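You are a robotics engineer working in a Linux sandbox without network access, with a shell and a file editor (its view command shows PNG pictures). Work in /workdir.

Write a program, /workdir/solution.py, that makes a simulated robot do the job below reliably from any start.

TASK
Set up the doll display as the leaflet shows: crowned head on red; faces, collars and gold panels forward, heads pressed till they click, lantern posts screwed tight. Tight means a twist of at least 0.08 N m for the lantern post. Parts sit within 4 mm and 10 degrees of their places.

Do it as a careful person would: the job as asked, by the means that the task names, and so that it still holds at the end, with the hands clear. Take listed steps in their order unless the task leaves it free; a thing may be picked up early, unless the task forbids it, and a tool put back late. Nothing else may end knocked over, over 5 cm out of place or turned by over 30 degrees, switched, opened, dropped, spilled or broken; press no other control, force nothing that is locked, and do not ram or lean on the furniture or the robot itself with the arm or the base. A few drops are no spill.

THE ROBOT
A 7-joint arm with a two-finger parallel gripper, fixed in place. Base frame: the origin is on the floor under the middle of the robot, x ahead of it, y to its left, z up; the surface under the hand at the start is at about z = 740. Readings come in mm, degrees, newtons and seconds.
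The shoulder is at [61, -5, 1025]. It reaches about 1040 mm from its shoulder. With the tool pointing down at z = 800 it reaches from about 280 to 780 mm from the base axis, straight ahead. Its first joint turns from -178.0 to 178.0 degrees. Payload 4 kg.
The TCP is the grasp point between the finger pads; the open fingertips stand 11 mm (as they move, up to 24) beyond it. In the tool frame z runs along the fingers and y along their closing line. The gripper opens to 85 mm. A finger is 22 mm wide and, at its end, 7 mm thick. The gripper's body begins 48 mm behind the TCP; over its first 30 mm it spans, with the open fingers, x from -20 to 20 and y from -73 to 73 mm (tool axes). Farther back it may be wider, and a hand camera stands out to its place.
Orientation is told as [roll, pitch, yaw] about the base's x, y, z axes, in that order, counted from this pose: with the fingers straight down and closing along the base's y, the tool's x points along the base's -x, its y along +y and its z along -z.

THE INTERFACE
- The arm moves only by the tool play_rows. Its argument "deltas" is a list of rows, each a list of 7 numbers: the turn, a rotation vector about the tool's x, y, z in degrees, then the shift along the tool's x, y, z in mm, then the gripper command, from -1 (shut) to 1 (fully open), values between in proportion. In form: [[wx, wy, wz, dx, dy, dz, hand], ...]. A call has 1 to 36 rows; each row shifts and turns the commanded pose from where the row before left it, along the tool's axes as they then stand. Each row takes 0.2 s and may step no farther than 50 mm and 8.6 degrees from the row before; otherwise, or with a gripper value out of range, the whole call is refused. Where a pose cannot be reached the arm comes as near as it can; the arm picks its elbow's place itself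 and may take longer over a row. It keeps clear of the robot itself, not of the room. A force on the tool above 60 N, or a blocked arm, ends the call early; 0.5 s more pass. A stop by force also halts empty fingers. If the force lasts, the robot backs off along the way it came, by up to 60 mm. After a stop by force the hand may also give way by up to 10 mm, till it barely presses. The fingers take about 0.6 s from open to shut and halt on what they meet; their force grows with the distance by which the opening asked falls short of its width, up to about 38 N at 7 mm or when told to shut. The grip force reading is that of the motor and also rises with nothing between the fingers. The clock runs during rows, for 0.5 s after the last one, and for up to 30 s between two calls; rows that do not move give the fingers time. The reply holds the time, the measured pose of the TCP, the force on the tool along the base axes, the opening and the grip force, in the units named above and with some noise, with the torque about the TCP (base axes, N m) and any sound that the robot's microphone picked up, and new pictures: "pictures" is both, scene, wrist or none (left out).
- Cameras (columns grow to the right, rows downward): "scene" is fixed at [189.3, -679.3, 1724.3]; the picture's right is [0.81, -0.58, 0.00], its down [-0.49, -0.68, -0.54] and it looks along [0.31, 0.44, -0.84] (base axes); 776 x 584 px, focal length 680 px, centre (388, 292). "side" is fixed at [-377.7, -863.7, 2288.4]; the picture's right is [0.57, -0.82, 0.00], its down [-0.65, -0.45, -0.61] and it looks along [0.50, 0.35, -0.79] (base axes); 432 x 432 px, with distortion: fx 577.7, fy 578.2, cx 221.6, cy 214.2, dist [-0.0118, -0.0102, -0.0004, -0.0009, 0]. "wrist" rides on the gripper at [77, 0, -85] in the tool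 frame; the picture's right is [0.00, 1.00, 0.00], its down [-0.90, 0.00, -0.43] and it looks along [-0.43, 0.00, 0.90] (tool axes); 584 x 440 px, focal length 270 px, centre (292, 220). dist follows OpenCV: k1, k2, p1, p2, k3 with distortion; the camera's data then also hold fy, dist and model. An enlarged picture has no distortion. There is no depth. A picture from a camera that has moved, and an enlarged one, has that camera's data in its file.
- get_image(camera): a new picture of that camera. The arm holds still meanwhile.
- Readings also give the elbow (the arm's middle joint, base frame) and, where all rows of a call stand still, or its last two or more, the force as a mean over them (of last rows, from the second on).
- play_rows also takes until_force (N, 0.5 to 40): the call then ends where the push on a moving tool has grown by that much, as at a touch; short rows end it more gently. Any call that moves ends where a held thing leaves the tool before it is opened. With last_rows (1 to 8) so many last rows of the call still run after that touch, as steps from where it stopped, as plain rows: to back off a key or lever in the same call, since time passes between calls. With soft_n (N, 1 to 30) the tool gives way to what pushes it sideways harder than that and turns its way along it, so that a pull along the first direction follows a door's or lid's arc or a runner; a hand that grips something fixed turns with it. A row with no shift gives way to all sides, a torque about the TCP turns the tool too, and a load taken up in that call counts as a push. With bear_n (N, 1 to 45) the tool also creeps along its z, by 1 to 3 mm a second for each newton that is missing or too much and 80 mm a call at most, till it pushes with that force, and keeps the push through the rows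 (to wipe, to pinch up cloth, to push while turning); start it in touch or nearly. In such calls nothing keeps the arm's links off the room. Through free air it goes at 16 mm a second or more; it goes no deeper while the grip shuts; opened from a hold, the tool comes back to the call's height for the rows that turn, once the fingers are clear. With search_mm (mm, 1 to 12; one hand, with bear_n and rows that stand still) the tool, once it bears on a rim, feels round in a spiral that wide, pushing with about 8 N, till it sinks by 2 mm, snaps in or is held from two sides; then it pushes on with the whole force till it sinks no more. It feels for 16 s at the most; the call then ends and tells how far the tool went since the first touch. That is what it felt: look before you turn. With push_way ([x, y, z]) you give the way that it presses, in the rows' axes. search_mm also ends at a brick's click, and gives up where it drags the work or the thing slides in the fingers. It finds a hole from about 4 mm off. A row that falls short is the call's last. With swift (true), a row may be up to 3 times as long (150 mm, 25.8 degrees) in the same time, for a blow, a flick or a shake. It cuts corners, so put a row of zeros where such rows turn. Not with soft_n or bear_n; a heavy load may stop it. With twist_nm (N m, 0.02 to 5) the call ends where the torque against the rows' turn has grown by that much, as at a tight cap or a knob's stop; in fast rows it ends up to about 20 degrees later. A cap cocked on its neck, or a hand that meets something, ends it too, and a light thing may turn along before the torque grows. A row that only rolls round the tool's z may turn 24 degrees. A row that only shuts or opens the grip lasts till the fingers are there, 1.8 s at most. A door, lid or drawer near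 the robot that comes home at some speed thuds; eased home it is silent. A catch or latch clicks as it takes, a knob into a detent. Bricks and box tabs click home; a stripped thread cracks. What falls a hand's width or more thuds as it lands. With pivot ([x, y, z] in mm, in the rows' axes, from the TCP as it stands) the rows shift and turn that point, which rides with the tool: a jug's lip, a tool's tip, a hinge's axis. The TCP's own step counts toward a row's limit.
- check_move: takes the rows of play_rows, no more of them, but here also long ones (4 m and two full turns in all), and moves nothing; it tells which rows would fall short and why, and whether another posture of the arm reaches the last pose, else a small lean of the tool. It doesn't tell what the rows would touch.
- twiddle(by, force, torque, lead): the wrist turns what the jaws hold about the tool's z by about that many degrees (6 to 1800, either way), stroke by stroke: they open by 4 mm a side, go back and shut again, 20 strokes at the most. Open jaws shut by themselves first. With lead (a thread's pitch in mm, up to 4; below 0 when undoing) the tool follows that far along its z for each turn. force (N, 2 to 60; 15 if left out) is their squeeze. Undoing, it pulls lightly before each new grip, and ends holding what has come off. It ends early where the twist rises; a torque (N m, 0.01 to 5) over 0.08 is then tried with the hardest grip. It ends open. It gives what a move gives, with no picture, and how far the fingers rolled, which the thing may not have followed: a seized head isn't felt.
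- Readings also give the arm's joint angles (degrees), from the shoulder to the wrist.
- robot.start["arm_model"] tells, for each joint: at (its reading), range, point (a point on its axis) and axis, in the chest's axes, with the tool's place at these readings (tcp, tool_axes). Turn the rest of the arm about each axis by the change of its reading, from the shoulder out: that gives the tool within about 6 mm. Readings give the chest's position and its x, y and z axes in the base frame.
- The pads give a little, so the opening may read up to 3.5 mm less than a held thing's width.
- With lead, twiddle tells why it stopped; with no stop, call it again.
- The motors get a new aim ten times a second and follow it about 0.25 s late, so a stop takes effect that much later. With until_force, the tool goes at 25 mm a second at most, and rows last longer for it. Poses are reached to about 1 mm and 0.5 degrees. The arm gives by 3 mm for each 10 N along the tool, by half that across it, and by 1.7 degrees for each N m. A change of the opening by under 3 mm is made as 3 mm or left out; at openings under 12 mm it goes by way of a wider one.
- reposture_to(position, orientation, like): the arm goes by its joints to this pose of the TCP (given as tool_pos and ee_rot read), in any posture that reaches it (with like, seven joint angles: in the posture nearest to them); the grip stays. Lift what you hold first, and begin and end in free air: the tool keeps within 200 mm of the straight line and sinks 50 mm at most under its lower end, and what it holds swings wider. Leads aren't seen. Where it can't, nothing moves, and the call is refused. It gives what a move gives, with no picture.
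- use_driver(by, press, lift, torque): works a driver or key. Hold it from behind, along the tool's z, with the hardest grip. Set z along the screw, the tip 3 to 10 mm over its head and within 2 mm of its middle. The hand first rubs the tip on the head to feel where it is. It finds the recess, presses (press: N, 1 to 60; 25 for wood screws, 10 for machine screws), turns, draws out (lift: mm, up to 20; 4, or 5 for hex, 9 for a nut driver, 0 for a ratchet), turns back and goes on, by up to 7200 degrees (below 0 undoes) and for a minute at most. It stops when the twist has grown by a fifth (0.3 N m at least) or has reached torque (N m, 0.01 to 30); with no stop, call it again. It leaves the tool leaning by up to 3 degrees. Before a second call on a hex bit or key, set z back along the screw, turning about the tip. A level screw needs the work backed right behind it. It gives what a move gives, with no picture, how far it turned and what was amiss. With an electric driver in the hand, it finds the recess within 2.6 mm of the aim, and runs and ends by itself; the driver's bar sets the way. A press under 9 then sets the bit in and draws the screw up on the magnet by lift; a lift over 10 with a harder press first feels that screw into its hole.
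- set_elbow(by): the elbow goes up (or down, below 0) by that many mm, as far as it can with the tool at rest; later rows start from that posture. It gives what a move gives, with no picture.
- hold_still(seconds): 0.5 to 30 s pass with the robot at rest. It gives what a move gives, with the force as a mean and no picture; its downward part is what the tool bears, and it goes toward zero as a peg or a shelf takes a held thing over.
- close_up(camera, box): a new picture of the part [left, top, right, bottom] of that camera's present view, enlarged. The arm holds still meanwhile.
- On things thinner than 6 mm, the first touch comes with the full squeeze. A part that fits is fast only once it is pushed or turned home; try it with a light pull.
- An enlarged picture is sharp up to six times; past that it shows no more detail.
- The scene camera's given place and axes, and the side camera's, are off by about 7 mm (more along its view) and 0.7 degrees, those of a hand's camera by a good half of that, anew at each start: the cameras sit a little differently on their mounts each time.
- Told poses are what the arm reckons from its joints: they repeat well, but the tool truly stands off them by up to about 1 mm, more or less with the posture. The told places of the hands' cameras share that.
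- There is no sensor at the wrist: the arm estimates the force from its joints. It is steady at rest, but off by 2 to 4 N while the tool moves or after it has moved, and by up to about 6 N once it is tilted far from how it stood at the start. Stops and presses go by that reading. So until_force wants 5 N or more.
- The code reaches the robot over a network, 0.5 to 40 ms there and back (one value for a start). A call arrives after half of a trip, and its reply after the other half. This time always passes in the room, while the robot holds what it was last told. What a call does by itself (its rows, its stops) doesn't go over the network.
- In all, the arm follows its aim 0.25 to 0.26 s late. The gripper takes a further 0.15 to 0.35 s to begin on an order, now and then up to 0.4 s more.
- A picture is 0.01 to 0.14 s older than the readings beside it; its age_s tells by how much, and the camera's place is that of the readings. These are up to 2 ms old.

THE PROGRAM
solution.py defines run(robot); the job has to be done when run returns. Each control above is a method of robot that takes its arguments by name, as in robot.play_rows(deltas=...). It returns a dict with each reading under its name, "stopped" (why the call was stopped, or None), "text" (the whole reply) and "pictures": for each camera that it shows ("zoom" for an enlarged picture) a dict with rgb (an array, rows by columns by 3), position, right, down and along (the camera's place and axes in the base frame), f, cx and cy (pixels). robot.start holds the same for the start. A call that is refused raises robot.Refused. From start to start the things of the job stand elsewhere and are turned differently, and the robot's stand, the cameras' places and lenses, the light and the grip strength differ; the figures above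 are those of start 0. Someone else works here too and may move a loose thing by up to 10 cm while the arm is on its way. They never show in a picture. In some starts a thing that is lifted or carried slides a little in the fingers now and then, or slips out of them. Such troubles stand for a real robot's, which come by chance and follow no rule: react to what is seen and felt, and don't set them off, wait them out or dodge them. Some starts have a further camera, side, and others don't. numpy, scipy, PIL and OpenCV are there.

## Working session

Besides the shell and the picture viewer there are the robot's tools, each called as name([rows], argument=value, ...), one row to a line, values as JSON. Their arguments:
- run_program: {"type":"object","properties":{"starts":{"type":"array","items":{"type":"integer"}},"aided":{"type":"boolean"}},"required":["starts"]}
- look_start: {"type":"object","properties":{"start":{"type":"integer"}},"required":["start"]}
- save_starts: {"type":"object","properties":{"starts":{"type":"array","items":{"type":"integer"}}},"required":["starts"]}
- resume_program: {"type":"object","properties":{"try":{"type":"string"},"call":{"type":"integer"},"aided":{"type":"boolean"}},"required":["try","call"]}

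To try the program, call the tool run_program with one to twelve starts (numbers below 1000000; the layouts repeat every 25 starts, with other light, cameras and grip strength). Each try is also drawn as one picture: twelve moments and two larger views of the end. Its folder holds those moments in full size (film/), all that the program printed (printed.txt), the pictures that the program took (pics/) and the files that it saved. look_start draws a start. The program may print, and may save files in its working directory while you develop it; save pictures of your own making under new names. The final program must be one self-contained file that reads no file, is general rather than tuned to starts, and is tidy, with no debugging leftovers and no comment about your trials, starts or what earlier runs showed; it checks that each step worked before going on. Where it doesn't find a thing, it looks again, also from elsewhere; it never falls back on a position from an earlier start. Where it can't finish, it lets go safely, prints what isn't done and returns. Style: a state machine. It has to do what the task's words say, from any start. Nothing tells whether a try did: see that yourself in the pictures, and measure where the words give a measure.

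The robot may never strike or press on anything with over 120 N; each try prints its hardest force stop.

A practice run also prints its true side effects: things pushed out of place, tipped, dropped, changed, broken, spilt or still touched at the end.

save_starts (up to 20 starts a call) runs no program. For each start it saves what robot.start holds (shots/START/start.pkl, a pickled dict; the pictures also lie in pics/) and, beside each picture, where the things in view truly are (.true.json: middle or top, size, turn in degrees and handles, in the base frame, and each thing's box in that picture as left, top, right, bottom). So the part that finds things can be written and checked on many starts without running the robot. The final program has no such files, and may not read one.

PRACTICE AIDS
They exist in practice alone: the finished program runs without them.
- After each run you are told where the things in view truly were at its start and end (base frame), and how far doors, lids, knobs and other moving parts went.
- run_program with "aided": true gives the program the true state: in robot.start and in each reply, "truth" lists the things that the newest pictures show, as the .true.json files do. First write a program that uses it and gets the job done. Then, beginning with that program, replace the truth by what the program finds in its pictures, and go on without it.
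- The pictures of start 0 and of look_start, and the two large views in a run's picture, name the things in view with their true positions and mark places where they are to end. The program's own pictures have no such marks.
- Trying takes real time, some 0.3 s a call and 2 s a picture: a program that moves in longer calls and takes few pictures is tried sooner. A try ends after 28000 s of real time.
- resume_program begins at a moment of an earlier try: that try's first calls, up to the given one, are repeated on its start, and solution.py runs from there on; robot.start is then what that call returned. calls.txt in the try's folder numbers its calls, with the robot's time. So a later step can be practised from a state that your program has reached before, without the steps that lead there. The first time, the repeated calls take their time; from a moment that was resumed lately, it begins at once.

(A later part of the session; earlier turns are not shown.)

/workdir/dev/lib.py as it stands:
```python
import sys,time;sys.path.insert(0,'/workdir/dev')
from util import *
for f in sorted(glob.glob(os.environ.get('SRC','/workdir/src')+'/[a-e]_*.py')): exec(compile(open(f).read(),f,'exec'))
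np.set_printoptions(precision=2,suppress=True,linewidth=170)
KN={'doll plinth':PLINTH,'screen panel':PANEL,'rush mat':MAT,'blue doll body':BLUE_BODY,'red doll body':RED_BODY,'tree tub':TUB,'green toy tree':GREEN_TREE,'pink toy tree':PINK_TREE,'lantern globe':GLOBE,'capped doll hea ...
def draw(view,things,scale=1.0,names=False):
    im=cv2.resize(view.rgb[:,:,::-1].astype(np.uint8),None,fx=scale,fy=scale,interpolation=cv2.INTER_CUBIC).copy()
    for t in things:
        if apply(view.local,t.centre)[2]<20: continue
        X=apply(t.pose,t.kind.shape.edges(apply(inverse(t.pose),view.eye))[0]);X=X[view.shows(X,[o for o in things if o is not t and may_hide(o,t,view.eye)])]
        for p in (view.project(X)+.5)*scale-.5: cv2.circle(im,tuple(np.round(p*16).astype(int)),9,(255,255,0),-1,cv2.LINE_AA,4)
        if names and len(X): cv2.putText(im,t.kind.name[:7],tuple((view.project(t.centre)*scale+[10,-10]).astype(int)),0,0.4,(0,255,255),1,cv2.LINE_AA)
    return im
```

```bash
cd /workdir; cat src/d_vision.py
```

```text
# ---------------------------------------------------------------------------- seeing
# A colour is told against the table's: log brightness, log red over green, log green over blue.

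COLOUR_AXES = np.array([[1 / 3, 1, 0], [1 / 3, -1, 1], [1 / 3, 0, -1]], np.float32)
COLOURS = {                                    # mean and spread
    "table": ((-0.05, 0.0, 0.01), (0.2, 0.035, 0.04)),
    "white": ((0.25, 0.06, 0.11), (0.22, 0.045, 0.055)),
    "black": ((-1.3, 0.03, 0.04), (0.42, 0.1, 0.08)),
    "wood": ((-0.1, 0.24, 0.36), (0.3, 0.09, 0.09)),
    "gold": ((-0.2, 0.22, 0.6), (0.45, 0.1, 0.22)),
    "gilt": ((-0.25, 0.2, 0.8), (0.3, 0.07, 0.13)),
    "felt": ((-0.74, 0.98, 0.0), (0.25, 0.17, 0.06)),
    "rush": ((-0.32, -0.03, 0.45), (0.22, 0.04, 0.08)),
    "red": ((-0.8, 1.1, 0.12), (0.45, 0.45, 0.15)),
    "blue": ((-0.7, -0.28, -0.45), (0.4, 0.17, 0.2)),
    "green": ((-0.7, -0.42, 0.5), (0.32, 0.2, 0.14)),
    "pink": ((0.0, 0.46, -0.05), (0.27, 0.13, 0.06)),
    "bark": ((-1.0, 0.22, 0.15), (0.35, 0.1, 0.1)),
}
MATERIALS = list(COLOURS)
FAIR = 0.3                                     # the least quality of a fit that confirms a thing
GOOD = 0.42                                    # the least with which a thing is newly found
SURE = 0.62                                    # the least with which no other pose needs to be tried
CELL = 4.0
RANDOM = np.random.default_rng(0)


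def likeness(colours, material):
    """From 0 to 1, how well colours (three planes) go with a material."""
    distance = sum(((plane - mean) / spread) ** 2 for plane, mean, spread in zip(colours, *COLOURS[material]))
    return 1 / (1 + (distance / 6) ** 2)


class View:
    """A picture of the hand camera, with the pose of the tool and the opening of the fingers."""

    def __init__(self, picture, tool, gap, mount):
        self.rgb = cv2.GaussianBlur(picture["rgb"].astype(np.float32), (0, 0), 0.7)
        self.focal, self.centre = picture["f"], np.array([picture["cx"], picture["cy"]]) - 0.5
        self.tool, self.grains = tool, {}
        self.set_mount(mount)
        boxes = hand_boxes(gap)[:4]
        boxes[0, 0, 1], boxes[2, 0, 2], boxes[3, 1, 2] = gap / 2 - 1.4, -50, -48
        self.fingers = [Box(high - low, "black", shift(*(low + high)[:2] / 2 * [1, side], low[2]))
                        for low, high in boxes for side in (-1, 1)]
        self.inside = np.pad(np.ones(np.subtract(self.rgb.shape[:2], 6), bool), 3).ravel()
        self.open = self.inside & ~self.covered([apply(tool @ box.pose, box.corners) for box in self.fingers])

    def set_mount(self, mount):
        self.pose = self.tool @ mount
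        self.local, self.eye = inverse(self.pose), self.pose[:3, 3]

    def project(self, points, local=None):
        seen = apply(self.local if local is None else local, points)
        return self.centre + self.focal * seen[..., :2] / np.maximum(seen[..., 2:], 1)

    def scale(self, point):
        """Pixels for each mm at a point."""
        return self.focal / np.linalg.norm(point - self.eye)

    def covered(self, clouds):
        """The pixels within the hulls of these clouds of points."""
        mask = np.zeros(self.rgb.shape[:2], np.uint8)
        for cloud in clouds:
            cv2.fillConvexPoly(mask, cv2.convexHull(self.project(cloud).clip(-9000, 9000).astype(np.int32)), 1)
        return mask.ravel() > 0

    def cells(self, points, poses=np.eye(4)):
        """The pixels, counted row by row, of points at one pose or at many; on the border if they are outside."""
        frames = (self.local @ poses)[..., :3, :].astype(np.float32)
        seen = frames.reshape(-1, 4) @ np.c_[points, np.ones(len(points))].T.astype(np.float32)
        x, y, z = np.moveaxis(seen.reshape(frames.shape[:-1] + (len(points),)), -2, 0)
        scale, (rows, columns) = np.float32(self.focal) / np.maximum(z, 1), self.rgb.shape[:2]
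        u, v = (self.centre + 0.5).astype(np.float32)
        return (y * scale + v).clip(0, rows - 1).astype(np.int32) * columns + (x * scale + u).clip(0, columns - 1).astype(np.int32)

    def shows(self, points, things):
        """Which points are in the picture and hidden neither by the fingers nor by these things."""
        shown = self.inside[self.cells(points)]
        for solids, pose in [(self.fingers, self.tool)] + [(thing.kind.shape.solids, thing.pose) for thing in things]:
            local = inverse(pose)
            shown[shown] = ~hidden(solids, apply(local, points[shown]), apply(local, self.eye))
        return shown

    def table_tone(self, things=()):
        """The colour of the table in this picture, if enough of it shows."""
        x, y = np.mgrid[-900:900:7.0, -900:900:7.0].reshape(2, -1)
        near = (np.hypot(x, y) > 250) & (np.hypot(x, y) < 900)
        cells = self.cells(np.c_[x + SHOULDER[0], y, 0 * x + TABLE_Z][near])
        bare = self.open & ~self.covered([apply(thing.pose, thing.kind.shape.hull) for thing in things])
        tones = self.rgb.reshape(-1, 3)[cells[bare[cells]]]
        grey = (np.ptp(np.log(tones + 8), axis=1) < 0.35) & (tones.mean(axis=1) > 50)
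        return np.median(tones[grey], axis=0) if grey.sum() > max(40, 0.15 * len(tones)) else None

    def set_tone(self, tone):
        """Given the table's colour, rates each pixel, in per cent, as each material."""
        self.tone = tone
        self.colours = np.log((self.rgb / tone.astype(np.float32) + 0.06) / 1.06) @ COLOUR_AXES
        planes = self.colours.reshape(-1, 3).T.copy()
        self.ratings = np.array([100 * likeness(planes, material) for material in MATERIALS]).astype(np.int8)
        self.ratings[1:] -= self.ratings[0] // 2

    def grain(self, blur):
        """For each pixel, the direction across the edges near it (as a doubled angle) and how clear it is."""
        blur = 2.0 ** round(np.log2(np.clip(blur, 1, 16)))
        if blur not in self.grains:
            levels = cv2.GaussianBlur(self.colours * np.float32([1, 0.7, 0.7]), (0, 0), 0.5 * blur)
            dy, dx = (blur * np.gradient(levels, axis=k) for k in (0, 1))
            xx, yy, xy = (cv2.GaussianBlur(np.einsum("ijk,ijk->ij", a, b), (0, 0), 0.7 * blur).ravel()
                          for a, b in ((dx, dx), (dy, dy), (dx, dy)))
            self.grains[blur] = self.inside * (xx - yy + 2j * xy) / (xx + yy + 0.06 ** 2)
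        return self.grains[blur]

    def normals(self, points, tangents):
        along = unit(self.project(points + 0.1 * tangents) - self.project(points))
        return np.c_[-along[:, 1], along[:, 0]]

    def find_edges(self, points, tangents, reach):
        """Looks across the edges of a model for those of the picture, up to so many pixels away.
        Gives which were found, their pixels and their normals."""
        pixels, normals = self.project(points), self.normals(points, tangents)
        offsets = np.arange(-np.ceil(reach) - 1.5, np.ceil(reach) + 1.6, 0.5)
        profiles = 0
        for side in (-1.5, 0, 1.5):
            grid = (pixels + side * normals[:, ::-1] * [1, -1])[:, None] + offsets[:, None] * normals[:, None]
            profiles += cv2.remap(self.rgb, *np.moveaxis(grid, -1, 0).astype(np.float32), cv2.INTER_CUBIC) / 3
        slopes = np.linalg.norm(profiles[:, 2:] - profiles[:, :-2], axis=-1)
        left, middle, right, offsets = slopes[:, :-2], slopes[:, 1:-1], slopes[:, 2:], offsets[2:-2]
        merit = (middle >= left) * (middle > right) * (middle > 4) * middle * np.exp(-(offsets / reach) ** 2)
        best = np.arange(len(points)), merit.argmax(axis=1)
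        curvature = np.minimum(left - 2 * middle + right, -1e-6)[best]
        offset = offsets[best[1]] + 0.25 * (left - right)[best] / curvature
        return (merit[best] > 0) & (abs(offset) < reach), pixels + offset[:, None] * normals, normals


class Patches:
    """Spots of known colour on a thing and on what it holds, in its frame."""

    def __init__(self, thing, riders, count, view=None, others=()):
        """There are about so many of them. Given a view, only those that show in it are kept."""
        spacing = 2.0 ** np.clip(np.round(np.log2(2.2 * thing.kind.shape.radius / np.sqrt(count))), 0, 4)
        rows, materials = [], []
        for member, place in [(thing, np.eye(4))] + [(rider, rider.place) for rider in riders]:
            points, normals, areas, names = member.kind.shape.surface(spacing)
            rows.append(np.c_[apply(place, points), normals @ place[:3, :3].T, areas])
            materials += list(names)
        rows, keep = np.vstack(rows), np.array(materials) != "any"
        keep &= RANDOM.random(len(rows)) < count / len(rows)
        if view is not None:
            points = apply(thing.pose, rows[:, :3])
            facing = np.sum(rows[:, 3:6] @ thing.pose[:3, :3].T * unit(view.eye - points), axis=1)
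            keep &= facing > 0.2
            total = rows[keep, 6] @ facing[keep]
            keep[keep] = view.shows(points[keep], [thing, *riders, *others])
            self.share = rows[keep, 6] @ facing[keep] / (total + 1e-6)
        self.points, self.normals, self.areas = (rows[keep, k].astype(np.float32) for k in (np.s_[:3], np.s_[3:6], 6))
        self.materials = np.array([MATERIALS.index(name) for name in np.array(materials)[keep]], int)
        self.sighted, self.plain = view is not None, thing.kind.plain

    def agreement(self, poses, view):
        """For each pose, the sum of how well the colours agree, and the sum of the weights."""
        eyes = np.einsum("nji,nj->ni", poses[:, :3, :3], view.eye - poses[:, :3, 3]).astype(np.float32)
        facing = (eyes @ self.normals.T - np.sum(self.points * self.normals, axis=1)) / np.linalg.norm(eyes, axis=1)[:, None]
        cells = view.cells(self.points, poses)
        weights = np.maximum(facing - 0.15, 0) * (view.inside if self.sighted else view.open)[cells]
        return np.array([weights * view.ratings[self.materials, cells] @ self.areas / 100 / self.plain, weights @ self.areas])


class Sight:
    """What a view should show of a thing near its present pose."""

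    def __init__(self, thing, view, things):
        others = [other for other in things if other is not thing and may_hide(other, thing, view.eye)]
        riders = riders_of(thing, things) if thing.kind is RACK else []
        self.view, self.patches = view, Patches(thing, riders, 1500, view, others)
        lines = []
        for member in [thing] + riders:
            points, tangents = member.kind.shape.edges(apply(inverse(member.pose), view.eye))
            shown = view.shows(apply(member.pose, points), [other for other in [thing] + others if other is not member])
            place = inverse(thing.pose) @ member.pose
            lines.append((apply(place, points[shown]), tangents[shown] @ place[:3, :3].T))
        self.points, self.tangents = (np.vstack(column) for column in zip(*lines))
        self.scale, self.turned = view.scale(thing.centre), self.tangents @ thing.pose[:3, :3].T
        self.across = (view.normals(apply(thing.pose, self.points), self.turned) @ [1, -1j]) ** 2
        self.extent = len(np.unique(view.project(apply(thing.pose, self.points)) // (2.5 * self.scale), axis=0))
        self.weight = self.patches.agreement(thing.pose[None], view)[1] + 1e-6

    def merit(self, poses, blur):
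        """For each pose, how well the colours and how well the edges (blurred by so many mm) agree.
        A pose in which less of the thing shows gains nothing by that."""
        agreed, weight = self.patches.agreement(poses, self.view)
        step = len(self.points) // 250 + 1
        edges = np.real(self.view.grain(blur * self.scale)[self.view.cells(self.points[::step], poses)] * self.across[::step])
        return np.array([(agreed + 0.4 * (self.weight - weight)) / self.weight, edges.mean(axis=1)])

    def match(self, pose, reach):
        """The model's points that have an edge in the picture, with its pixels and normals."""
        found, pixels, normals = self.view.find_edges(apply(pose, self.points), self.turned, reach)
        return self.points[found], pixels[found], normals[found]

    def snugness(self, pose):
        """How much of the model's edges lies right on edges of the picture."""
        points, pixels, normals = self.match(pose, max(2.0, 0.4 * self.scale))
        misses = np.sum((pixels - self.view.project(apply(pose, points))) * normals, axis=1) / max(0.5, 0.12 * self.scale)
        return np.sum(1 / (1 + misses ** 2)) / len(self.points) * np.sqrt(self.extent)


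def riders_of(thing, things):
    return [other for other in things if other.holder is thing]


def may_hide(other, thing, eye):
    a, b = other.centre - eye, thing.centre - eye
    widths = [np.degrees(np.arcsin(min(1, t.kind.shape.radius / np.linalg.norm(ray)))) for t, ray in ((other, a), (thing, b))]
    return angle_between(a, b) < sum(widths) or max(widths) == 90


def by_sight(thing, views):
    """The views, with those first that show a thing whole and large."""
    def worth(view):
        return np.mean(view.open[view.cells(thing.kind.shape.hull, thing.pose)]) ** 2 * view.scale(thing.centre)

    return sorted(views, key=worth, reverse=True)


def sights(thing, views, things, most):
    seen = [Sight(thing, view, things) for view in by_sight(thing, views)[:most + 1]]
    seen = [sight for sight in seen if sight.patches.share > (0.02 if thing.kind is PLINTH else 0.15) and len(sight.points) > 12]
    return sorted(seen, key=lambda sight: -sight.patches.share * sight.scale)[:most]


def fit(thing, views, things, spread, frame=None, most=3):
    """Moves a thing to where its model agrees best with the views, and tells how well, from 0 to 1.
    spread tells how far off it may be along and about the axes of the frame."""
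    frame = free_frame(thing) if frame is None else frame
    spread, rest = np.array(spread) + 1e-4, inverse(frame) @ thing.pose
    radius = thing.kind.shape.radius

    def at(steps):
        return frame @ motion(steps) @ rest

    step, scatter, extents = np.zeros(6), np.diag(spread ** 2), []
    for stage in range(3):
        seen = sights(thing, views, things, most)
        if not seen:
            return 0.0
        extents.append(np.mean([sight.extent for sight in seen]))
        weights = np.array([sight.patches.share for sight in seen])
        weights /= weights.sum()
        blur = max(0.3, 0.4 * max(*spread[:3], np.radians(max(spread[3:])) * radius / 2) / 4 ** stage)
        for _ in range(5 * (stage < 2)):
            steps = step + RANDOM.normal(size=(90, 6)) @ np.linalg.cholesky(scatter).T
            merit = sum(w * sight.merit(at(steps), blur).sum(axis=0) for w, sight in zip(weights, seen))
            best = steps[np.argsort(0.01 * np.sum((steps / spread) ** 2, axis=1) - merit)[:12]]
            step, scatter = best.mean(axis=0), 0.3 * scatter + 0.9 * np.cov(best.T)
        thing.pose = at(step)
    for reach in (1.0, 0.7, 0.5, 0.4):
        information, pull = np.diag(spread ** -2), -step / spread ** 2
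        poses = at(step + np.vstack([np.zeros(6), 0.01 * np.eye(6)]))
< truncated lines 262-319 >
...ew.cells(points)]
    if weights.any():
        dark, light = np.percentile(levels[weights > 0], (5, 95))
        turns = np.array(sorted(np.arange(-15, 15.1, 0.5), key=abs))
        aside = np.abs(angles - turns[:, None])
        skin = np.minimum(62 - aside, np.where(heights < 18, np.abs(aside - 24) - 9, np.inf)).clip(-1, 1)
        if light > 2 * dark:
            head.pose = head.pose @ turn("z", turns[np.argmax(skin @ (weights * (levels - (dark + light) / 2)))])


def pinpoint(part, views, things):
    """Fits a part that rests near its present pose, but may be turned anyhow about its own axis."""
    end_on = part.kind in HEADS and all(angle_between(view.eye - part.centre, part.pose[:3, 2]) < 45 for view in views)
    for _ in range(2 if part.kind in BODIES + HEADS else 0):
        if not end_on:
            spin(part, views, things)
        fit(part, views, things, leeway(part, 1.5, 5))
    return fit(part, views, things, leeway(part, 1, 3))


def is_crowned(head, view, things):
    """Whether a head wears the crown; None if its top does not show."""
    patches, gold = Patches(Thing(CROWNED_HEAD, head.pose), [], 6000, view, things), MATERIALS.index("gold")
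    ratings = view.ratings[gold, view.cells(patches.points[patches.materials == gold], head.pose)]
    return ratings.mean() > 33 if len(ratings) > 15 else None


def is_gone(thing, view, things):
    """Whether a view shows that a thing is no longer in its place."""
    return any(sight.patches.share > 0.4 and sight.scale > 0.55 and sight.merit(thing.pose[None], 2.0).sum() < 0.35
               for sight in sights(thing, [view], things, 1))


def free_frame(thing):
    """An upright frame at the point about which a thing turns; its x runs along the axis of one that lies."""
    pivot = apply(thing.pose, (0, 0, thing.kind.grips[-1].height)) if thing.kind.grips else thing.centre
    return shift(*pivot) @ turn("z", heading(thing.pose[:3, 2 if 30 < lean(thing.pose) < 150 else 0]))


def leeway(thing, shift_by, turn_by):
    """The spread for fitting a thing that rests on something."""
    if thing.askew:
        return (shift_by,) * 3 + (turn_by,) * 3
    if 30 < lean(thing.pose) < 150:
        rolls = thing.kind.period == 360 and thing.kind is not PANEL
        return shift_by, shift_by, 0.5, 2 * turn_by * rolls, 1.0 + 0.5 * turn_by * rolls, turn_by
    return shift_by, shift_by, 0, 0, 0, turn_by * (thing.kind.period > 0)


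def ground(points, things):
    """The height of the flat top that lies under each point."""
    heights = np.full(np.shape(points)[:-1], TABLE_Z)
    for thing in things:
        if thing.kind in (PLINTH, BLOCK):
            above = (np.abs(apply(inverse(thing.pose), points)[..., :2]) < thing.kind.shape.bounds[1, :2]).all(axis=-1)
            heights = np.where(above, thing.pose[2, 3] + (20 if thing.kind is BLOCK else 0), heights)
    return heights


def recognise(thing, views, things, rests, reach):
    """Fits a thing that is near its present place and turned anyhow: in one of these ways of resting, or askew if there is none.
    Tells the fit's quality, and how much of the thing's colours it accounts for."""
    kind, middle, thing.askew = thing.kind, apply(thing.pose, thing.kind.patch), not rests
    rough, fine = (Patches(thing, riders_of(thing, things), count) for count in (300, 2000))
    best_views = by_sight(thing, views)[:3]
    frames, freedom = np.array(rests or [np.eye(4)]) @ shift(*kind.patch), np.array([1, 1, 0, 0, 0, 1]) | thing.askew
    middle[2] = middle[2] if thing.askew else ground(middle, [other for other in things if other is not thing])
    frames[:, :3, 3] = middle + frames[:, :3, 3] * UP * (1 - freedom[2])
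    stages = [(1, 360)] + [(0.5, 35), (0.3, 25), (0.1, 10), (0.03, 360), (0.03, 360)] * thing.askew + [(0.25, 16), (0.12, 8)]

    def agreement(patches, poses):
        agreed, weight = sum(patches.agreement(poses, view) for view in best_views)
        return agreed / (weight + 0.1 * weight.max() + 1e-6)

    for stage, (share, angle) in enumerate(stages):
        steps = RANDOM.normal(size=(3000 if angle > 20 else 1500, 6)) * np.repeat((share * reach, angle), 3) * freedom
        steps[:150] *= stage == 0
        frames = nudged(np.resize(frames, (len(steps), 4, 4)), steps)
        merit = agreement(rough, frames @ shift(*-kind.patch))
        frames, merit = (column[np.argsort(-merit)[:150]] for column in (frames, merit))
    tried, results = [], [(0.0, 0.0, thing.pose)]
    for pose in frames[merit > max(0.25, 0.85 * merit[0])] @ shift(*-kind.patch):
        if len(tried) < 4 and all(mismatch(kind, pose, other)[1] > 40 for other in tried):
            thing.pose = pose
            tried.append(pose)
            quality = fit(thing, views, things, leeway(thing, 2 + kind.shape.radius / 16, 10))
            results.append((quality, max(agreement(fine, thing.pose[None])[0], 0), thing.pose))
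    quality, share, thing.pose = max(results, key=lambda result: result[0] * result[1])
    if kind in REVERSIBLE and lean(thing.pose) > 95:
        thing.pose = thing.pose @ shift(0, 0, 2 * kind.shape.centre[2]) @ FLIP
    return quality, share


def floor_plan(height):
    """A grid of points over all that the arm reaches."""
    x, y = np.mgrid[-200:1100:CELL, -1000:1000:CELL]
    return np.stack([x, y, 0 * x + TABLE_Z + height], axis=-1)


def table_outline(views):
    """The corners of the table's top, as far as the views show it; the things on it may part it into several bare pieces."""
    grid, sums = floor_plan(0), 0
    for view in views:
        cells = view.cells(grid.reshape(-1, 3)).reshape(grid.shape[:2])
        sums += view.open[cells] * (view.ratings[0, cells] - 50.0)
    labels, _ = ndimage.label(ndimage.binary_opening(sums > 25, iterations=4))
    large = np.bincount(labels[labels > 0], minlength=1) > (120 / CELL) ** 2
    return cv2.convexHull(grid[large[labels], :2].astype(np.float32))


def table_top(table):
    """Which points of the floor plan lie within the table's outline."""
    grid = floor_plan(0)
    return cv2.fillConvexPoly(np.zeros(grid.shape[:2]), ((table[:, 0] - grid[0, 0, :2]) / CELL)[:, ::-1].astype(np.int32), 1) > 0


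def inset(table, point):
    """How far a point lies within the table's outline."""
    return cv2.pointPolygonTest(table, (float(point[0]), float(point[1])), True)


def explained(view, things):
    """For each pixel, from 0 to 1, how surely it shows the table or one of these things."""
    clouds = [apply(thing.pose, thing.kind.shape.hull) for thing in things if thing.kind is not PLINTH]
    known = view.ratings[0] / 100
    for pose in [thing.pose for thing in things if thing.kind is PLINTH]:
        felt = view.covered([apply(pose, rectangle(302, 162, np.eye(4))[0])])
        known = np.where(felt, view.ratings[MATERIALS.index("felt")] / 70, known + view.covered([apply(pose, PLINTH.shape.hull)]))
        clouds += [apply(pose, solid.surface(8.0)[0][:, :3]) for solid in PLINTH.shape.solids[1:]]
    return np.clip(known + view.covered(clouds), 0, 1)


def spots(kind, views, things, table):
    """Places where a patch of a kind's colour stands apart and is none of the known things, the best first."""
    grid = floor_plan(0)
    grid[..., 2] = ground(grid, things) + apply(kind.rests[0], kind.patch)[2] + 5
    sums = np.zeros((3, grid.size // 3))
    for view in views:
        cells = view.cells(grid.reshape(-1, 3))
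        shown = view.open[cells]
        cells = cells[shown]
        known = explained(view, things)[cells]
        patch = np.maximum(view.ratings[MATERIALS.index(kind.colour), cells] / 100, 0) * (1 - known)
        sums[:, shown] += [patch, known, np.ones(len(known))]
    patch, known = (sums[:2] / np.maximum(sums[2], 1)).reshape(2, *grid.shape[:2])
    patch, known = patch * table_top(table), np.maximum(known, ~table_top(table))
    span = int(min(kind.shape.radius + 20, 130) / CELL)
    response = ndimage.gaussian_filter(patch, kind.patch_radius / CELL / 2) * (0.05 + ndimage.uniform_filter(known, 2 * span) ** 2)
    peaks = (response == ndimage.maximum_filter(response, span)) & (response > 0.01)
    return grid[peaks][np.argsort(-response[peaks])]


def against_known(view, things, table):
    """A copy of a view in which each pixel is rated by how much better a material explains it than what is known to be there.
    It also holds how far away that is."""
    top = floor_plan(0)[table_top(table)]
    clouds = [(top, np.zeros(len(top)), CELL * view.scale(view.eye * [1, 1, 0] + TABLE_Z * UP))]
    for thing in things:
        points, _, _, names = thing.kind.shape.surface(2.0)
        materials = [MATERIALS.index(name) if name != "any" else len(MATERIALS) for name in names]
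        clouds.append((apply(thing.pose, points), materials, 2 * min(view.scale(thing.centre), 8)))
    nearest = np.full(len(view.open), 100 * 5000 + len(MATERIALS) + 1, np.float32)
    for points, materials, spacing in clouds:
        layer = np.full_like(nearest, np.inf)
        np.minimum.at(layer, view.cells(points), 100 * np.linalg.norm(points - view.eye, axis=1).round() + materials)
        size = 1 + 2 * int(np.ceil(spacing / 2))
        layer = cv2.erode(np.where(view.inside, layer, np.inf).reshape(view.rgb.shape[:2]), np.ones((size, size)))
        nearest = np.minimum(nearest, layer.ravel())
    other = copy.copy(view)
    other.depths, materials = np.divmod(nearest.astype(int), 100)
    expected = np.vstack([view.ratings, [[50], [100]] * view.open])[materials, np.arange(len(materials))]
    other.ratings = np.maximum(view.ratings - np.maximum(expected, 0), -50).astype(np.int8)
    return other


def odd_spots(kind, views, table):
    """Places at any height where views, rated against what is known, agree in showing a kind's colours; the best first."""
    grid = np.array([floor_plan(height) for height in np.arange(2, 90, CELL)])
    top, sums = np.broadcast_to(table_top(table), grid.shape[:-1]), 0
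    materials = [MATERIALS.index(name) for name in set(kind.shape.surface(4.0)[3]) - {"any"}]
    for view in views:
        cells = view.cells(grid[top])
        shown = view.open[cells] & (np.linalg.norm(grid[top] - view.eye, axis=1) < view.depths[cells])
        sums += np.array([shown * view.ratings[materials].max(axis=0)[cells] / 100, shown])
    response = np.zeros(top.shape)
    response[top] = np.maximum(sums[0], 0) / (sums[1] + 1)
    response = ndimage.gaussian_filter(response, min(kind.patch_radius / 2, 7) / CELL, mode="constant")
    peaks = (response == ndimage.maximum_filter(response, int(2 * kind.shape.radius / CELL))) & (response > 0.05)
    return grid[peaks][np.argsort(-response[peaks])]


def overlap(thing, things):
    """The share of a thing's surface that lies within other things."""
    points = apply(thing.pose, thing.kind.shape.surface(4.0)[0][::3])
    points = (points + thing.centre) / 2
    return np.mean(np.any([solid.contains(apply(inverse(other.pose), points))
                           for other in things for solid in other.kind.shape.solids] + [points[:, 2] < TABLE_Z], axis=0))


def discover(lost, views, things, table, usual=True, least=GOOD):
    """Looks for those of the things whose places are unknown, and places the ones that it finds.
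    Unless they are sought as they usually lie, parts may lie anyhow."""
    options, known = [], present(things)
    odd_views = [against_known(view, known, table) for view in views if not usual and lost[0].kind.grips]
    for kind, thing in {thing.kind: thing for thing in lost}.items():
        count = sum(other.kind is kind for other in lost)
        places = list(spots(kind, views, known, table)[:count + 4])
        odd = list(odd_spots(kind, odd_views, table)[:count + 2]) if odd_views else []
        places += [spot for spot in odd if all(np.linalg.norm((spot - place)[:2]) > 12 for place in places)]
        trials = [(spot, rests, odds) for spot in places for rests, odds in zip(kind.rest_groups, (1,) if usual else (1, 0.95))]
        for spot, rests, odds in trials + [(spot, (), 0.9) for spot in odd]:
            thing.place = shift(*spot - kind.patch)
            quality, share = recognise(thing, odd_views or views, present(things), rests, 5 + kind.patch_radius / 3)
            options.append((odds * quality, share if odd_views else 1, Thing(kind, thing.place, askew=thing.askew)))
            thing.place = None
    for quality, _, found in sorted(options, key=lambda option: -option[0] * option[1]):
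        thing = next((thing for thing in lost if thing.kind is found.kind and not thing.known), None)
        if thing and quality > least and overlap(found, present(things)) < 0.2:
            thing.place, thing.askew = found.place, found.askew


def present(things):
    return [thing for thing in things if thing.known]


def calibrate(plinth, views, least):
    """The camera's true mount on the hand and the plinth's pose, from at least so many views of the plinth."""
    matches = []
    for view in views:
        seen = Thing(PLINTH, plinth.pose)
        if fit(seen, [view], [], (5, 5, 5, 0.4, 0.4, 1)) > FAIR:
            sight = Sight(seen, view, [])
            if sight.patches.share > 0.35:
                matches.append((view, *sight.match(seen.pose, 1.5)))
    if len(matches) < least:
        raise Trouble("the plinth did not show well enough to calibrate the camera")

    def model(x):
        return CAMERA @ motion(x[:6]), nudged(plinth.pose, [*x[6:8], 0, 0, 0, x[8]])

    def misses(x):
        mount, pose = model(x)
        rows = [np.sum((pixels - view.project(points, inverse(view.tool @ mount) @ pose)) * normals, axis=1)
                for view, points, pixels, normals in matches]
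        return np.concatenate(rows + [x / [1, 1, 1, 0.1, 0.1, 0.1, 9, 9, 9]])

    x = least_squares(misses, np.zeros(9), loss="soft_l1").x
    return model(x)


class Camera:
    """The camera on the hand."""

    def __init__(self, arm):
        self.arm, self.mount, self.tone = arm, CAMERA, np.full(3, 128.0)

    def wide(self, things):
        view = View(self.arm.picture(), self.arm.pose, self.arm.gap, self.mount)
        tone = view.table_tone(things)
        self.tone = self.tone if tone is None else tone
        view.set_tone(self.tone)
        return view

    def zoom(self, wide, thing, margin=8):
        """An enlarged view of a thing, from where the wide one was taken."""
        pixels, size = wide.project(apply(thing.pose, thing.kind.shape.hull)), np.array(wide.rgb.shape[1::-1])
        extent = size * np.clip(np.max((np.ptp(pixels, axis=0) + 2 * margin * wide.scale(thing.centre)) / size), 1 / 6, 1)
        corner = np.clip((pixels.min(axis=0) + pixels.max(axis=0) - extent) / 2, 0, size - extent)
        left, top, right, bottom = box = np.r_[corner, corner + extent].astype(int).tolist()
        view = View(self.arm.picture(box), self.arm.pose, self.arm.gap, self.mount)
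        view.set_tone(wide.tone * view.rgb.mean() / wide.rgb[top:bottom, left:right].mean())
        return view
```

View /tmp/s.png

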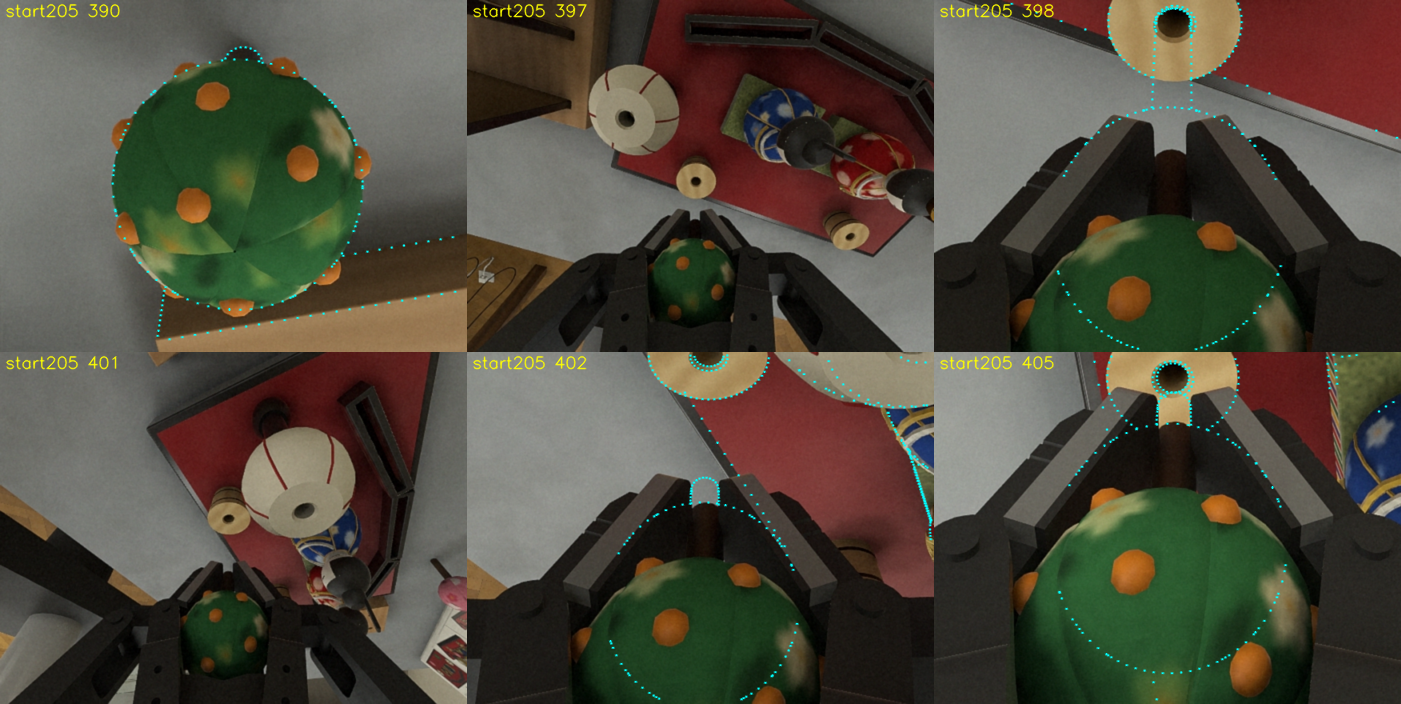

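```bash
cd /workdir; sed -n 258,322p src/d_vision.py
```

```text
        thing.pose = at(step)
    for reach in (1.0, 0.7, 0.5, 0.4):
        information, pull = np.diag(spread ** -2), -step / spread ** 2
        poses = at(step + np.vstack([np.zeros(6), 0.01 * np.eye(6)]))
        for sight in seen:
            span = reach * max(3.5, 1.5 * sight.scale)
            points, pixels, normals = sight.match(poses[0], span)
            misses = np.array([np.sum((pixels - sight.view.project(apply(pose, points))) * normals, axis=1) for pose in poses])
            slopes = (misses[0] - misses[1:]) / 0.01
            trust = 1 / (1 + (3 * misses[0] / span) ** 2) ** 2 / span ** 2
            information += slopes * trust @ slopes.T
            pull += slopes * trust @ misses[0]
        step = step + np.linalg.solve(information, pull)
    thing.pose = at(step)
    merit = sum(w * sight.merit(thing.pose[None], 0.4)[:, 0] for w, sight in zip(weights, seen))
    return np.sqrt(np.prod(np.maximum(merit, 0)) * min(1, extents[-1] / extents[0]))


def best_fit(thing, views, things, spreads, frame=None):
    """Fits a thing with each of these spreads, and keeps the first result unless a later one is clearly better."""
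    start, quality, pose = thing.pose, 0.0, thing.pose
    for spread in spreads:
        thing.pose = start
        trial = fit(thing, views, things, spread, frame)
        if trial > 1.08 * quality:
            quality, pose = trial, thing.pose
    thing.pose = pose
    return quality


def fit_held(part, view, things, grip):
    """Fits a part that is in the fingers, where it may have slid or swung."""
    def frame():
        return shift(*apply(part.pose, (0, 0, grip.height)) - view.tool[:3, 3]) @ view.tool

    start, pivot, results = part.pose, frame(), [(0.0, 0.0, part.pose)]
    for sunk, swung in ((0, 0), (0, 12), (0, -12), (5, 0), (10, 0), (5, 25), (5, -25), (16, 0)):
        part.pose = raised(pivot @ turn("y", swung) @ inverse(pivot) @ start, -sunk)
        if sunk or swung:
            fit(part, [view], things, (3, 0.7, 3, 2, 7, 2), frame())
        quality = fit(part, [view], things, (1.5, 0.7, 1.5, 2, 3, 2), frame())
        for sight in sights(part, [view], things, 1):
            results.append((sight.snugness(part.pose) * quality * (1 if sunk or swung else 1.25), quality, part.pose))
    _, quality, part.pose = max(results, key=lambda result: result[0])
    return quality


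def spin(thing, views, things, step=5):
    """Turns a thing about its own axis to where its colours agree best."""
    poses = np.array([thing.pose @ turn("z", angle) for angle in range(0, 360, step)])
    patches = Patches(thing, riders_of(thing, things), 6000)
    agreed, weight = sum(patches.agreement(poses, view) for view in views)
    thing.pose = poses[np.argmax(agreed / (weight + 1e-6))]


def read_face(head, view, things):
    """Turns a head about its own axis, by a little, to where its eyes and hairline agree best with a view."""
    angles, heights = np.reshape(np.meshgrid(np.arange(-90, 91), (16.2, 16.5, 16.8, 19)), (2, -1))
    points = apply(head.pose, around(np.sqrt(14.7 ** 2 - (heights - 15.8) ** 2), angles, heights))
    facing = np.sum(unit(points - apply(head.pose, (0, 0, 15.8))) * unit(view.eye - points), axis=1)
    weights = np.maximum(facing - 0.3, 0) * view.shows(points, [thing for thing in things if thing is not head])
    levels = view.rgb.mean(axis=2).ravel()[view.cells(points)]
    if weights.any():
        dark, light = np.percentile(levels[weights > 0], (5, 95))
        turns = np.array(sorted(np.arange(-15, 15.1, 0.5), key=abs))
```

```bash
cd /workdir; awk '$1>=388 && $1<=399' runs/036_start205/log.txt | cut -c1-150; echo; awk '$1>=597 && $1<=606' runs/036_start207/log.txt | cut -c1-150; echo; grep -h "fit_held .* tree" runs/03[016]_start*/log.txt | awk '{print $6}' | sort | uniq -c | tr '\n' ' '; sed -n '/^def fingertip/,/^def /p;/^def hand_boxes/,/^def /p' src/*.py; grep -n "fit_held green" runs/036_start217/log.txt | cut -c1-100;  python dev/show.py 036_start207 3 0.8 605r 606 666 665r
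```

```text
 389   631   best_fit green tree q=0.72 view [389] moved [-0.7  0.4  0.   0.   0.  -0. ]
 390   631   pinpoint green tree q=0.84 view [390] moved [ 0.3 -0.1  0.   0.  -0.  -0. ]
 390   631 == grip green tree
 393   633     play_ 9.0  F [2.1, -0.4, 1.6] Tz -0.12 gap 64.1 q3 12.2   
 394   635     play_   F [2.2, -0.4, 2.1] Tz -0.15 gap 39.6 q3 12.2   
 395   638 == carry green tree
 397   642   best_fit plinth q=0.69 view [397] moved [ 0.2 -0.1  0.  -0.   0.   0.1]
 398   642   fit_held green tree q=0.28 view [398] moved [11.8 -0.2 -6.1 -0.1 18.1  0. ]
 398   642   !! Trouble('it could not be made out in the fingers') 
 398   642 == recover green tree
 399   644 == choose 
 399   644 == plan green tree
 399   644   plan plinth w 40 gaps (53, 53) cost 0.7 tilt 0 18 cpu 0.0
 399   644 == carry green tree

 597   946   best_fit green tree q=0.81 view [597] moved [-0.9 -1.5 -0.   0.  -0.  -0. ]
 598   946   pinpoint green tree q=0.88 view [598] moved [-0.3 -0.1 -0.   0.   0.  -0. ]
 598   946 == grip green tree
 601   948     play_ 9.0  F [-1.1, 1.7, 1.4] Tz 0.19 gap 61.6 q3 -0.9   
 602   950     play_   F [-1.6, 2.0, 1.1] Tz 0.13 gap 39.6 q3 -0.9   
 603   953 == carry green tree
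 605   956   best_fit plinth q=0.76 view [605] moved [-0.4  0.5  0.   0.   0.  -0. ]
 606   956   fit_held green tree q=0.4 view [606] moved [-31.4   0.   -7.    0.  -25.4   0. ]
 606   956 == plan green tree
 606   956   plan plinth w 40 gaps (62, 62) cost 1.1 tilt 0 25 cpu 0.0
 606   956 == carry green tree

      1 q=0.28       1 q=0.4       1 q=0.43       1 q=0.45       1 q=0.46       1 q=0.49       1 q=0.5       1 q=0.54       1 q=0.55       1 q=0.56       3 q=0.57       4 q=0.59       2 q=0.6       3 q=0.61       4 q=0.62       3 q=0.63       2 q=0.64       2 q=0.65       3 q=0.66       3 q=0.67       1 q=0.69       1 q=0.7       2 q=0.71       8 q=0.72       1 q=0.73       4 q=0.74       3 q=0.75       3 q=0.76       5 q=0.77       1 q=0.78       2 q=0.79       1 q=0.82 def fingertip(gap):
    """How far the fingertips stand beyond the TCP."""
    return np.sqrt(57.15 ** 2 - (37.6 - (FULL_GAP - gap) / 2) ** 2) - 32


def hand_boxes(gap):
def hand_boxes(gap):
    """The hand as boxes (low and high corner) in the tool's frame; all are mirrored in y."""
    y, z = gap / 2, fingertip(gap)
    return np.array([[(-11, y, z - 38), (11, y + 7.5, z)],
                     [(-13, y + 4, z - 38), (13, y + 14, z - 9)],
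                     [(-20, y + 2, z - 58), (20, y + 33, z - 37)],
                     [(-22, 0, -105), (22, 62 + gap / 6, z - 52)],
                     [(-64, 0, -140), (46, 44, -78)],
                     [(46, 0, -125), (106, 20, -74)],
                     [(40, 0, -205), (92, 53, -130)],
                     [(-58, 0, -370), (58, 58, -130)]], float)


class Arm:
    """Moves the robot by poses, and keeps its latest readings."""

    def __init__(self, robot):
        self.robot, self.opening, self.clicked = robot, FULL_GAP, False
        self.read(robot.start)
        self.aim = self.pose

    def read(self, reply):
        self.reply, self.gap, self.joints = reply, reply["finger_gap"], np.array(reply["joint angles"])
        self.clicked |= any(sound in str(reply.get("heard")) for sound in ("snap", "click"))
        self.pose = shift(*reply["tool_pos"])
        self.pose[:3, :3] = Rotation.from_euler("xyz", reply["ee_rot"], degrees=True).as_matrix() @ FLIP[:3, :3]

    def follow(self, path, stride=48.0, sweep=8.4, rest=0, **options):
        """Goes straight from pose to pose. False if a force or a twist ended the move early."""
        rows, at, hand = [], self.aim, float(2 * self.opening / FULL_GAP - 1)
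        for pose in path:
            step = difference(pose, at)
            count = int(max(np.linalg.norm(step[:3]) / stride, np.linalg.norm(step[3:]) / sweep)) + 1
            for _ in range(count):
                local = step.reshape(2, 3)[::-1] @ at[:3, :3] / count
                rows.append(local.ravel().tolist() + [hand])
                at = nudged(at, step / count)
        rows += [[0.0] * 6 + [hand]] * rest
        for first in range(0, len(rows), 36):
            self.read(self.robot.play_rows(deltas=rows[first:first + 36], **options))
            short = any(key.startswith("out of reach") for key in self.reply)
            if short or self.reply["stopped"]:
                self.aim = self.pose
                if short:
                    raise Trouble("a pose was out of reach")
                return False
        # The robot does not tell its commanded pose, so the one kept here is drawn toward the readings.
        self.aim = nudged(at, (1.0 if "bear_n" in options else 0.25) * difference(self.pose, at))
        return True

    def go(self, pose, **options):
        return self.follow([pose], **options)

    def settle(self, pose, **options):
        """Goes to a pose, and corrects what it misses it by."""
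        if self.go(pose, **options) and np.abs(difference(self.pose, pose)).max() > 0.5:
            self.aim = self.pose
            self.go(pose)

    def set_fingers(self, gap, rest=1):
        self.opening = min(gap, FULL_GAP)
        self.follow([], rest=rest)

    def twist(self, point):
        """The torque on the tool about the vertical through a point."""
        return (self.reply["torque"] + np.cross(self.pose[:3, 3] - point, self.reply["contact_force"]) / 1000)[2]

    @property
    def wound(self):
        """How far the wrist's joints are off the plain posture."""
        return np.abs(self.joints[4:] - posture(self.pose)[3:]).max()

    def straighten(self):
        """Brings the elbow back into the arm's upright plane."""
        if self.wound > 22:
            self.read(self.robot.set_elbow(by=200))
            self.aim = self.pose

    def picture(self, box=None):
        """A picture of the hand camera, or an enlarged part of one."""
        reply = self.robot.get_image(camera="wrist") if box is None else self.robot.close_up(camera="wrist", box=box)
        if "tool_pos" in reply:
            self.read(reply)
        return reply["pictures"]["wrist" if box is None else "zoom"]

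    def reposture(self, q):
        """Goes into a posture by the joints, in short steps."""
        goal = np.insert(q, 2, 0)
        for joints in np.linspace(self.joints, goal, int(np.abs(goal - self.joints).max() / 50) + 2)[1:]:
            pose = tool_pose(np.delete(joints, 2), joints[2])
            orientation = Rotation.from_matrix((pose @ FLIP)[:3, :3]).as_euler("xyz", degrees=True)
            self.read(self.robot.reposture_to(position=pose[:3, 3].tolist(), orientation=orientation.tolist(), like=joints.tolist()))
            self.aim = self.pose


# ---------------------------------------------------------------------------- seeing
# A colour is told against the table's: log brightness, log red over green, log green over blue.

COLOUR_AXES = np.array([[1 / 3, 1, 0], [1 / 3, -1, 1], [1 / 3, 0, -1]], np.float32)
COLOURS = {                                    # mean and spread
    "table": ((-0.05, 0.0, 0.01), (0.2, 0.035, 0.04)),
    "white": ((0.25, 0.06, 0.11), (0.22, 0.045, 0.055)),
    "black": ((-1.3, 0.03, 0.04), (0.42, 0.1, 0.08)),
    "wood": ((-0.1, 0.24, 0.36), (0.3, 0.09, 0.09)),
    "gold": ((-0.2, 0.22, 0.6), (0.45, 0.1, 0.22)),
    "gilt": ((-0.25, 0.2, 0.8), (0.3, 0.07, 0.13)),
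    "felt": ((-0.74, 0.98, 0.0), (0.25, 0.17, 0.06)),
    "rush": ((-0.32, -0.03, 0.45), (0.22, 0.04, 0.08)),
    "red": ((-0.8, 1.1, 0.12), (0.45, 0.45, 0.15)),
    "blue": ((-0.7, -0.28, -0.45), (0.4, 0.17, 0.2)),
    "green": ((-0.7, -0.42, 0.5), (0.32, 0.2, 0.14)),
    "pink": ((0.0, 0.46, -0.05), (0.27, 0.13, 0.06)),
    "bark": ((-1.0, 0.22, 0.15), (0.35, 0.1, 0.1)),
}
MATERIALS = list(COLOURS)
FAIR = 0.3                                     # the least quality of a fit that confirms a thing
GOOD = 0.42                                    # the least with which a thing is newly found
SURE = 0.62                                    # the least with which no other pose needs to be tried
CELL = 4.0
RANDOM = np.random.default_rng(0)


def likeness(colours, material):
321: 408   668   fit_held green tree q=0.64 view [408] moved [-0.8 -0.8  0.4  0.5 -0.3 -0. ]
```

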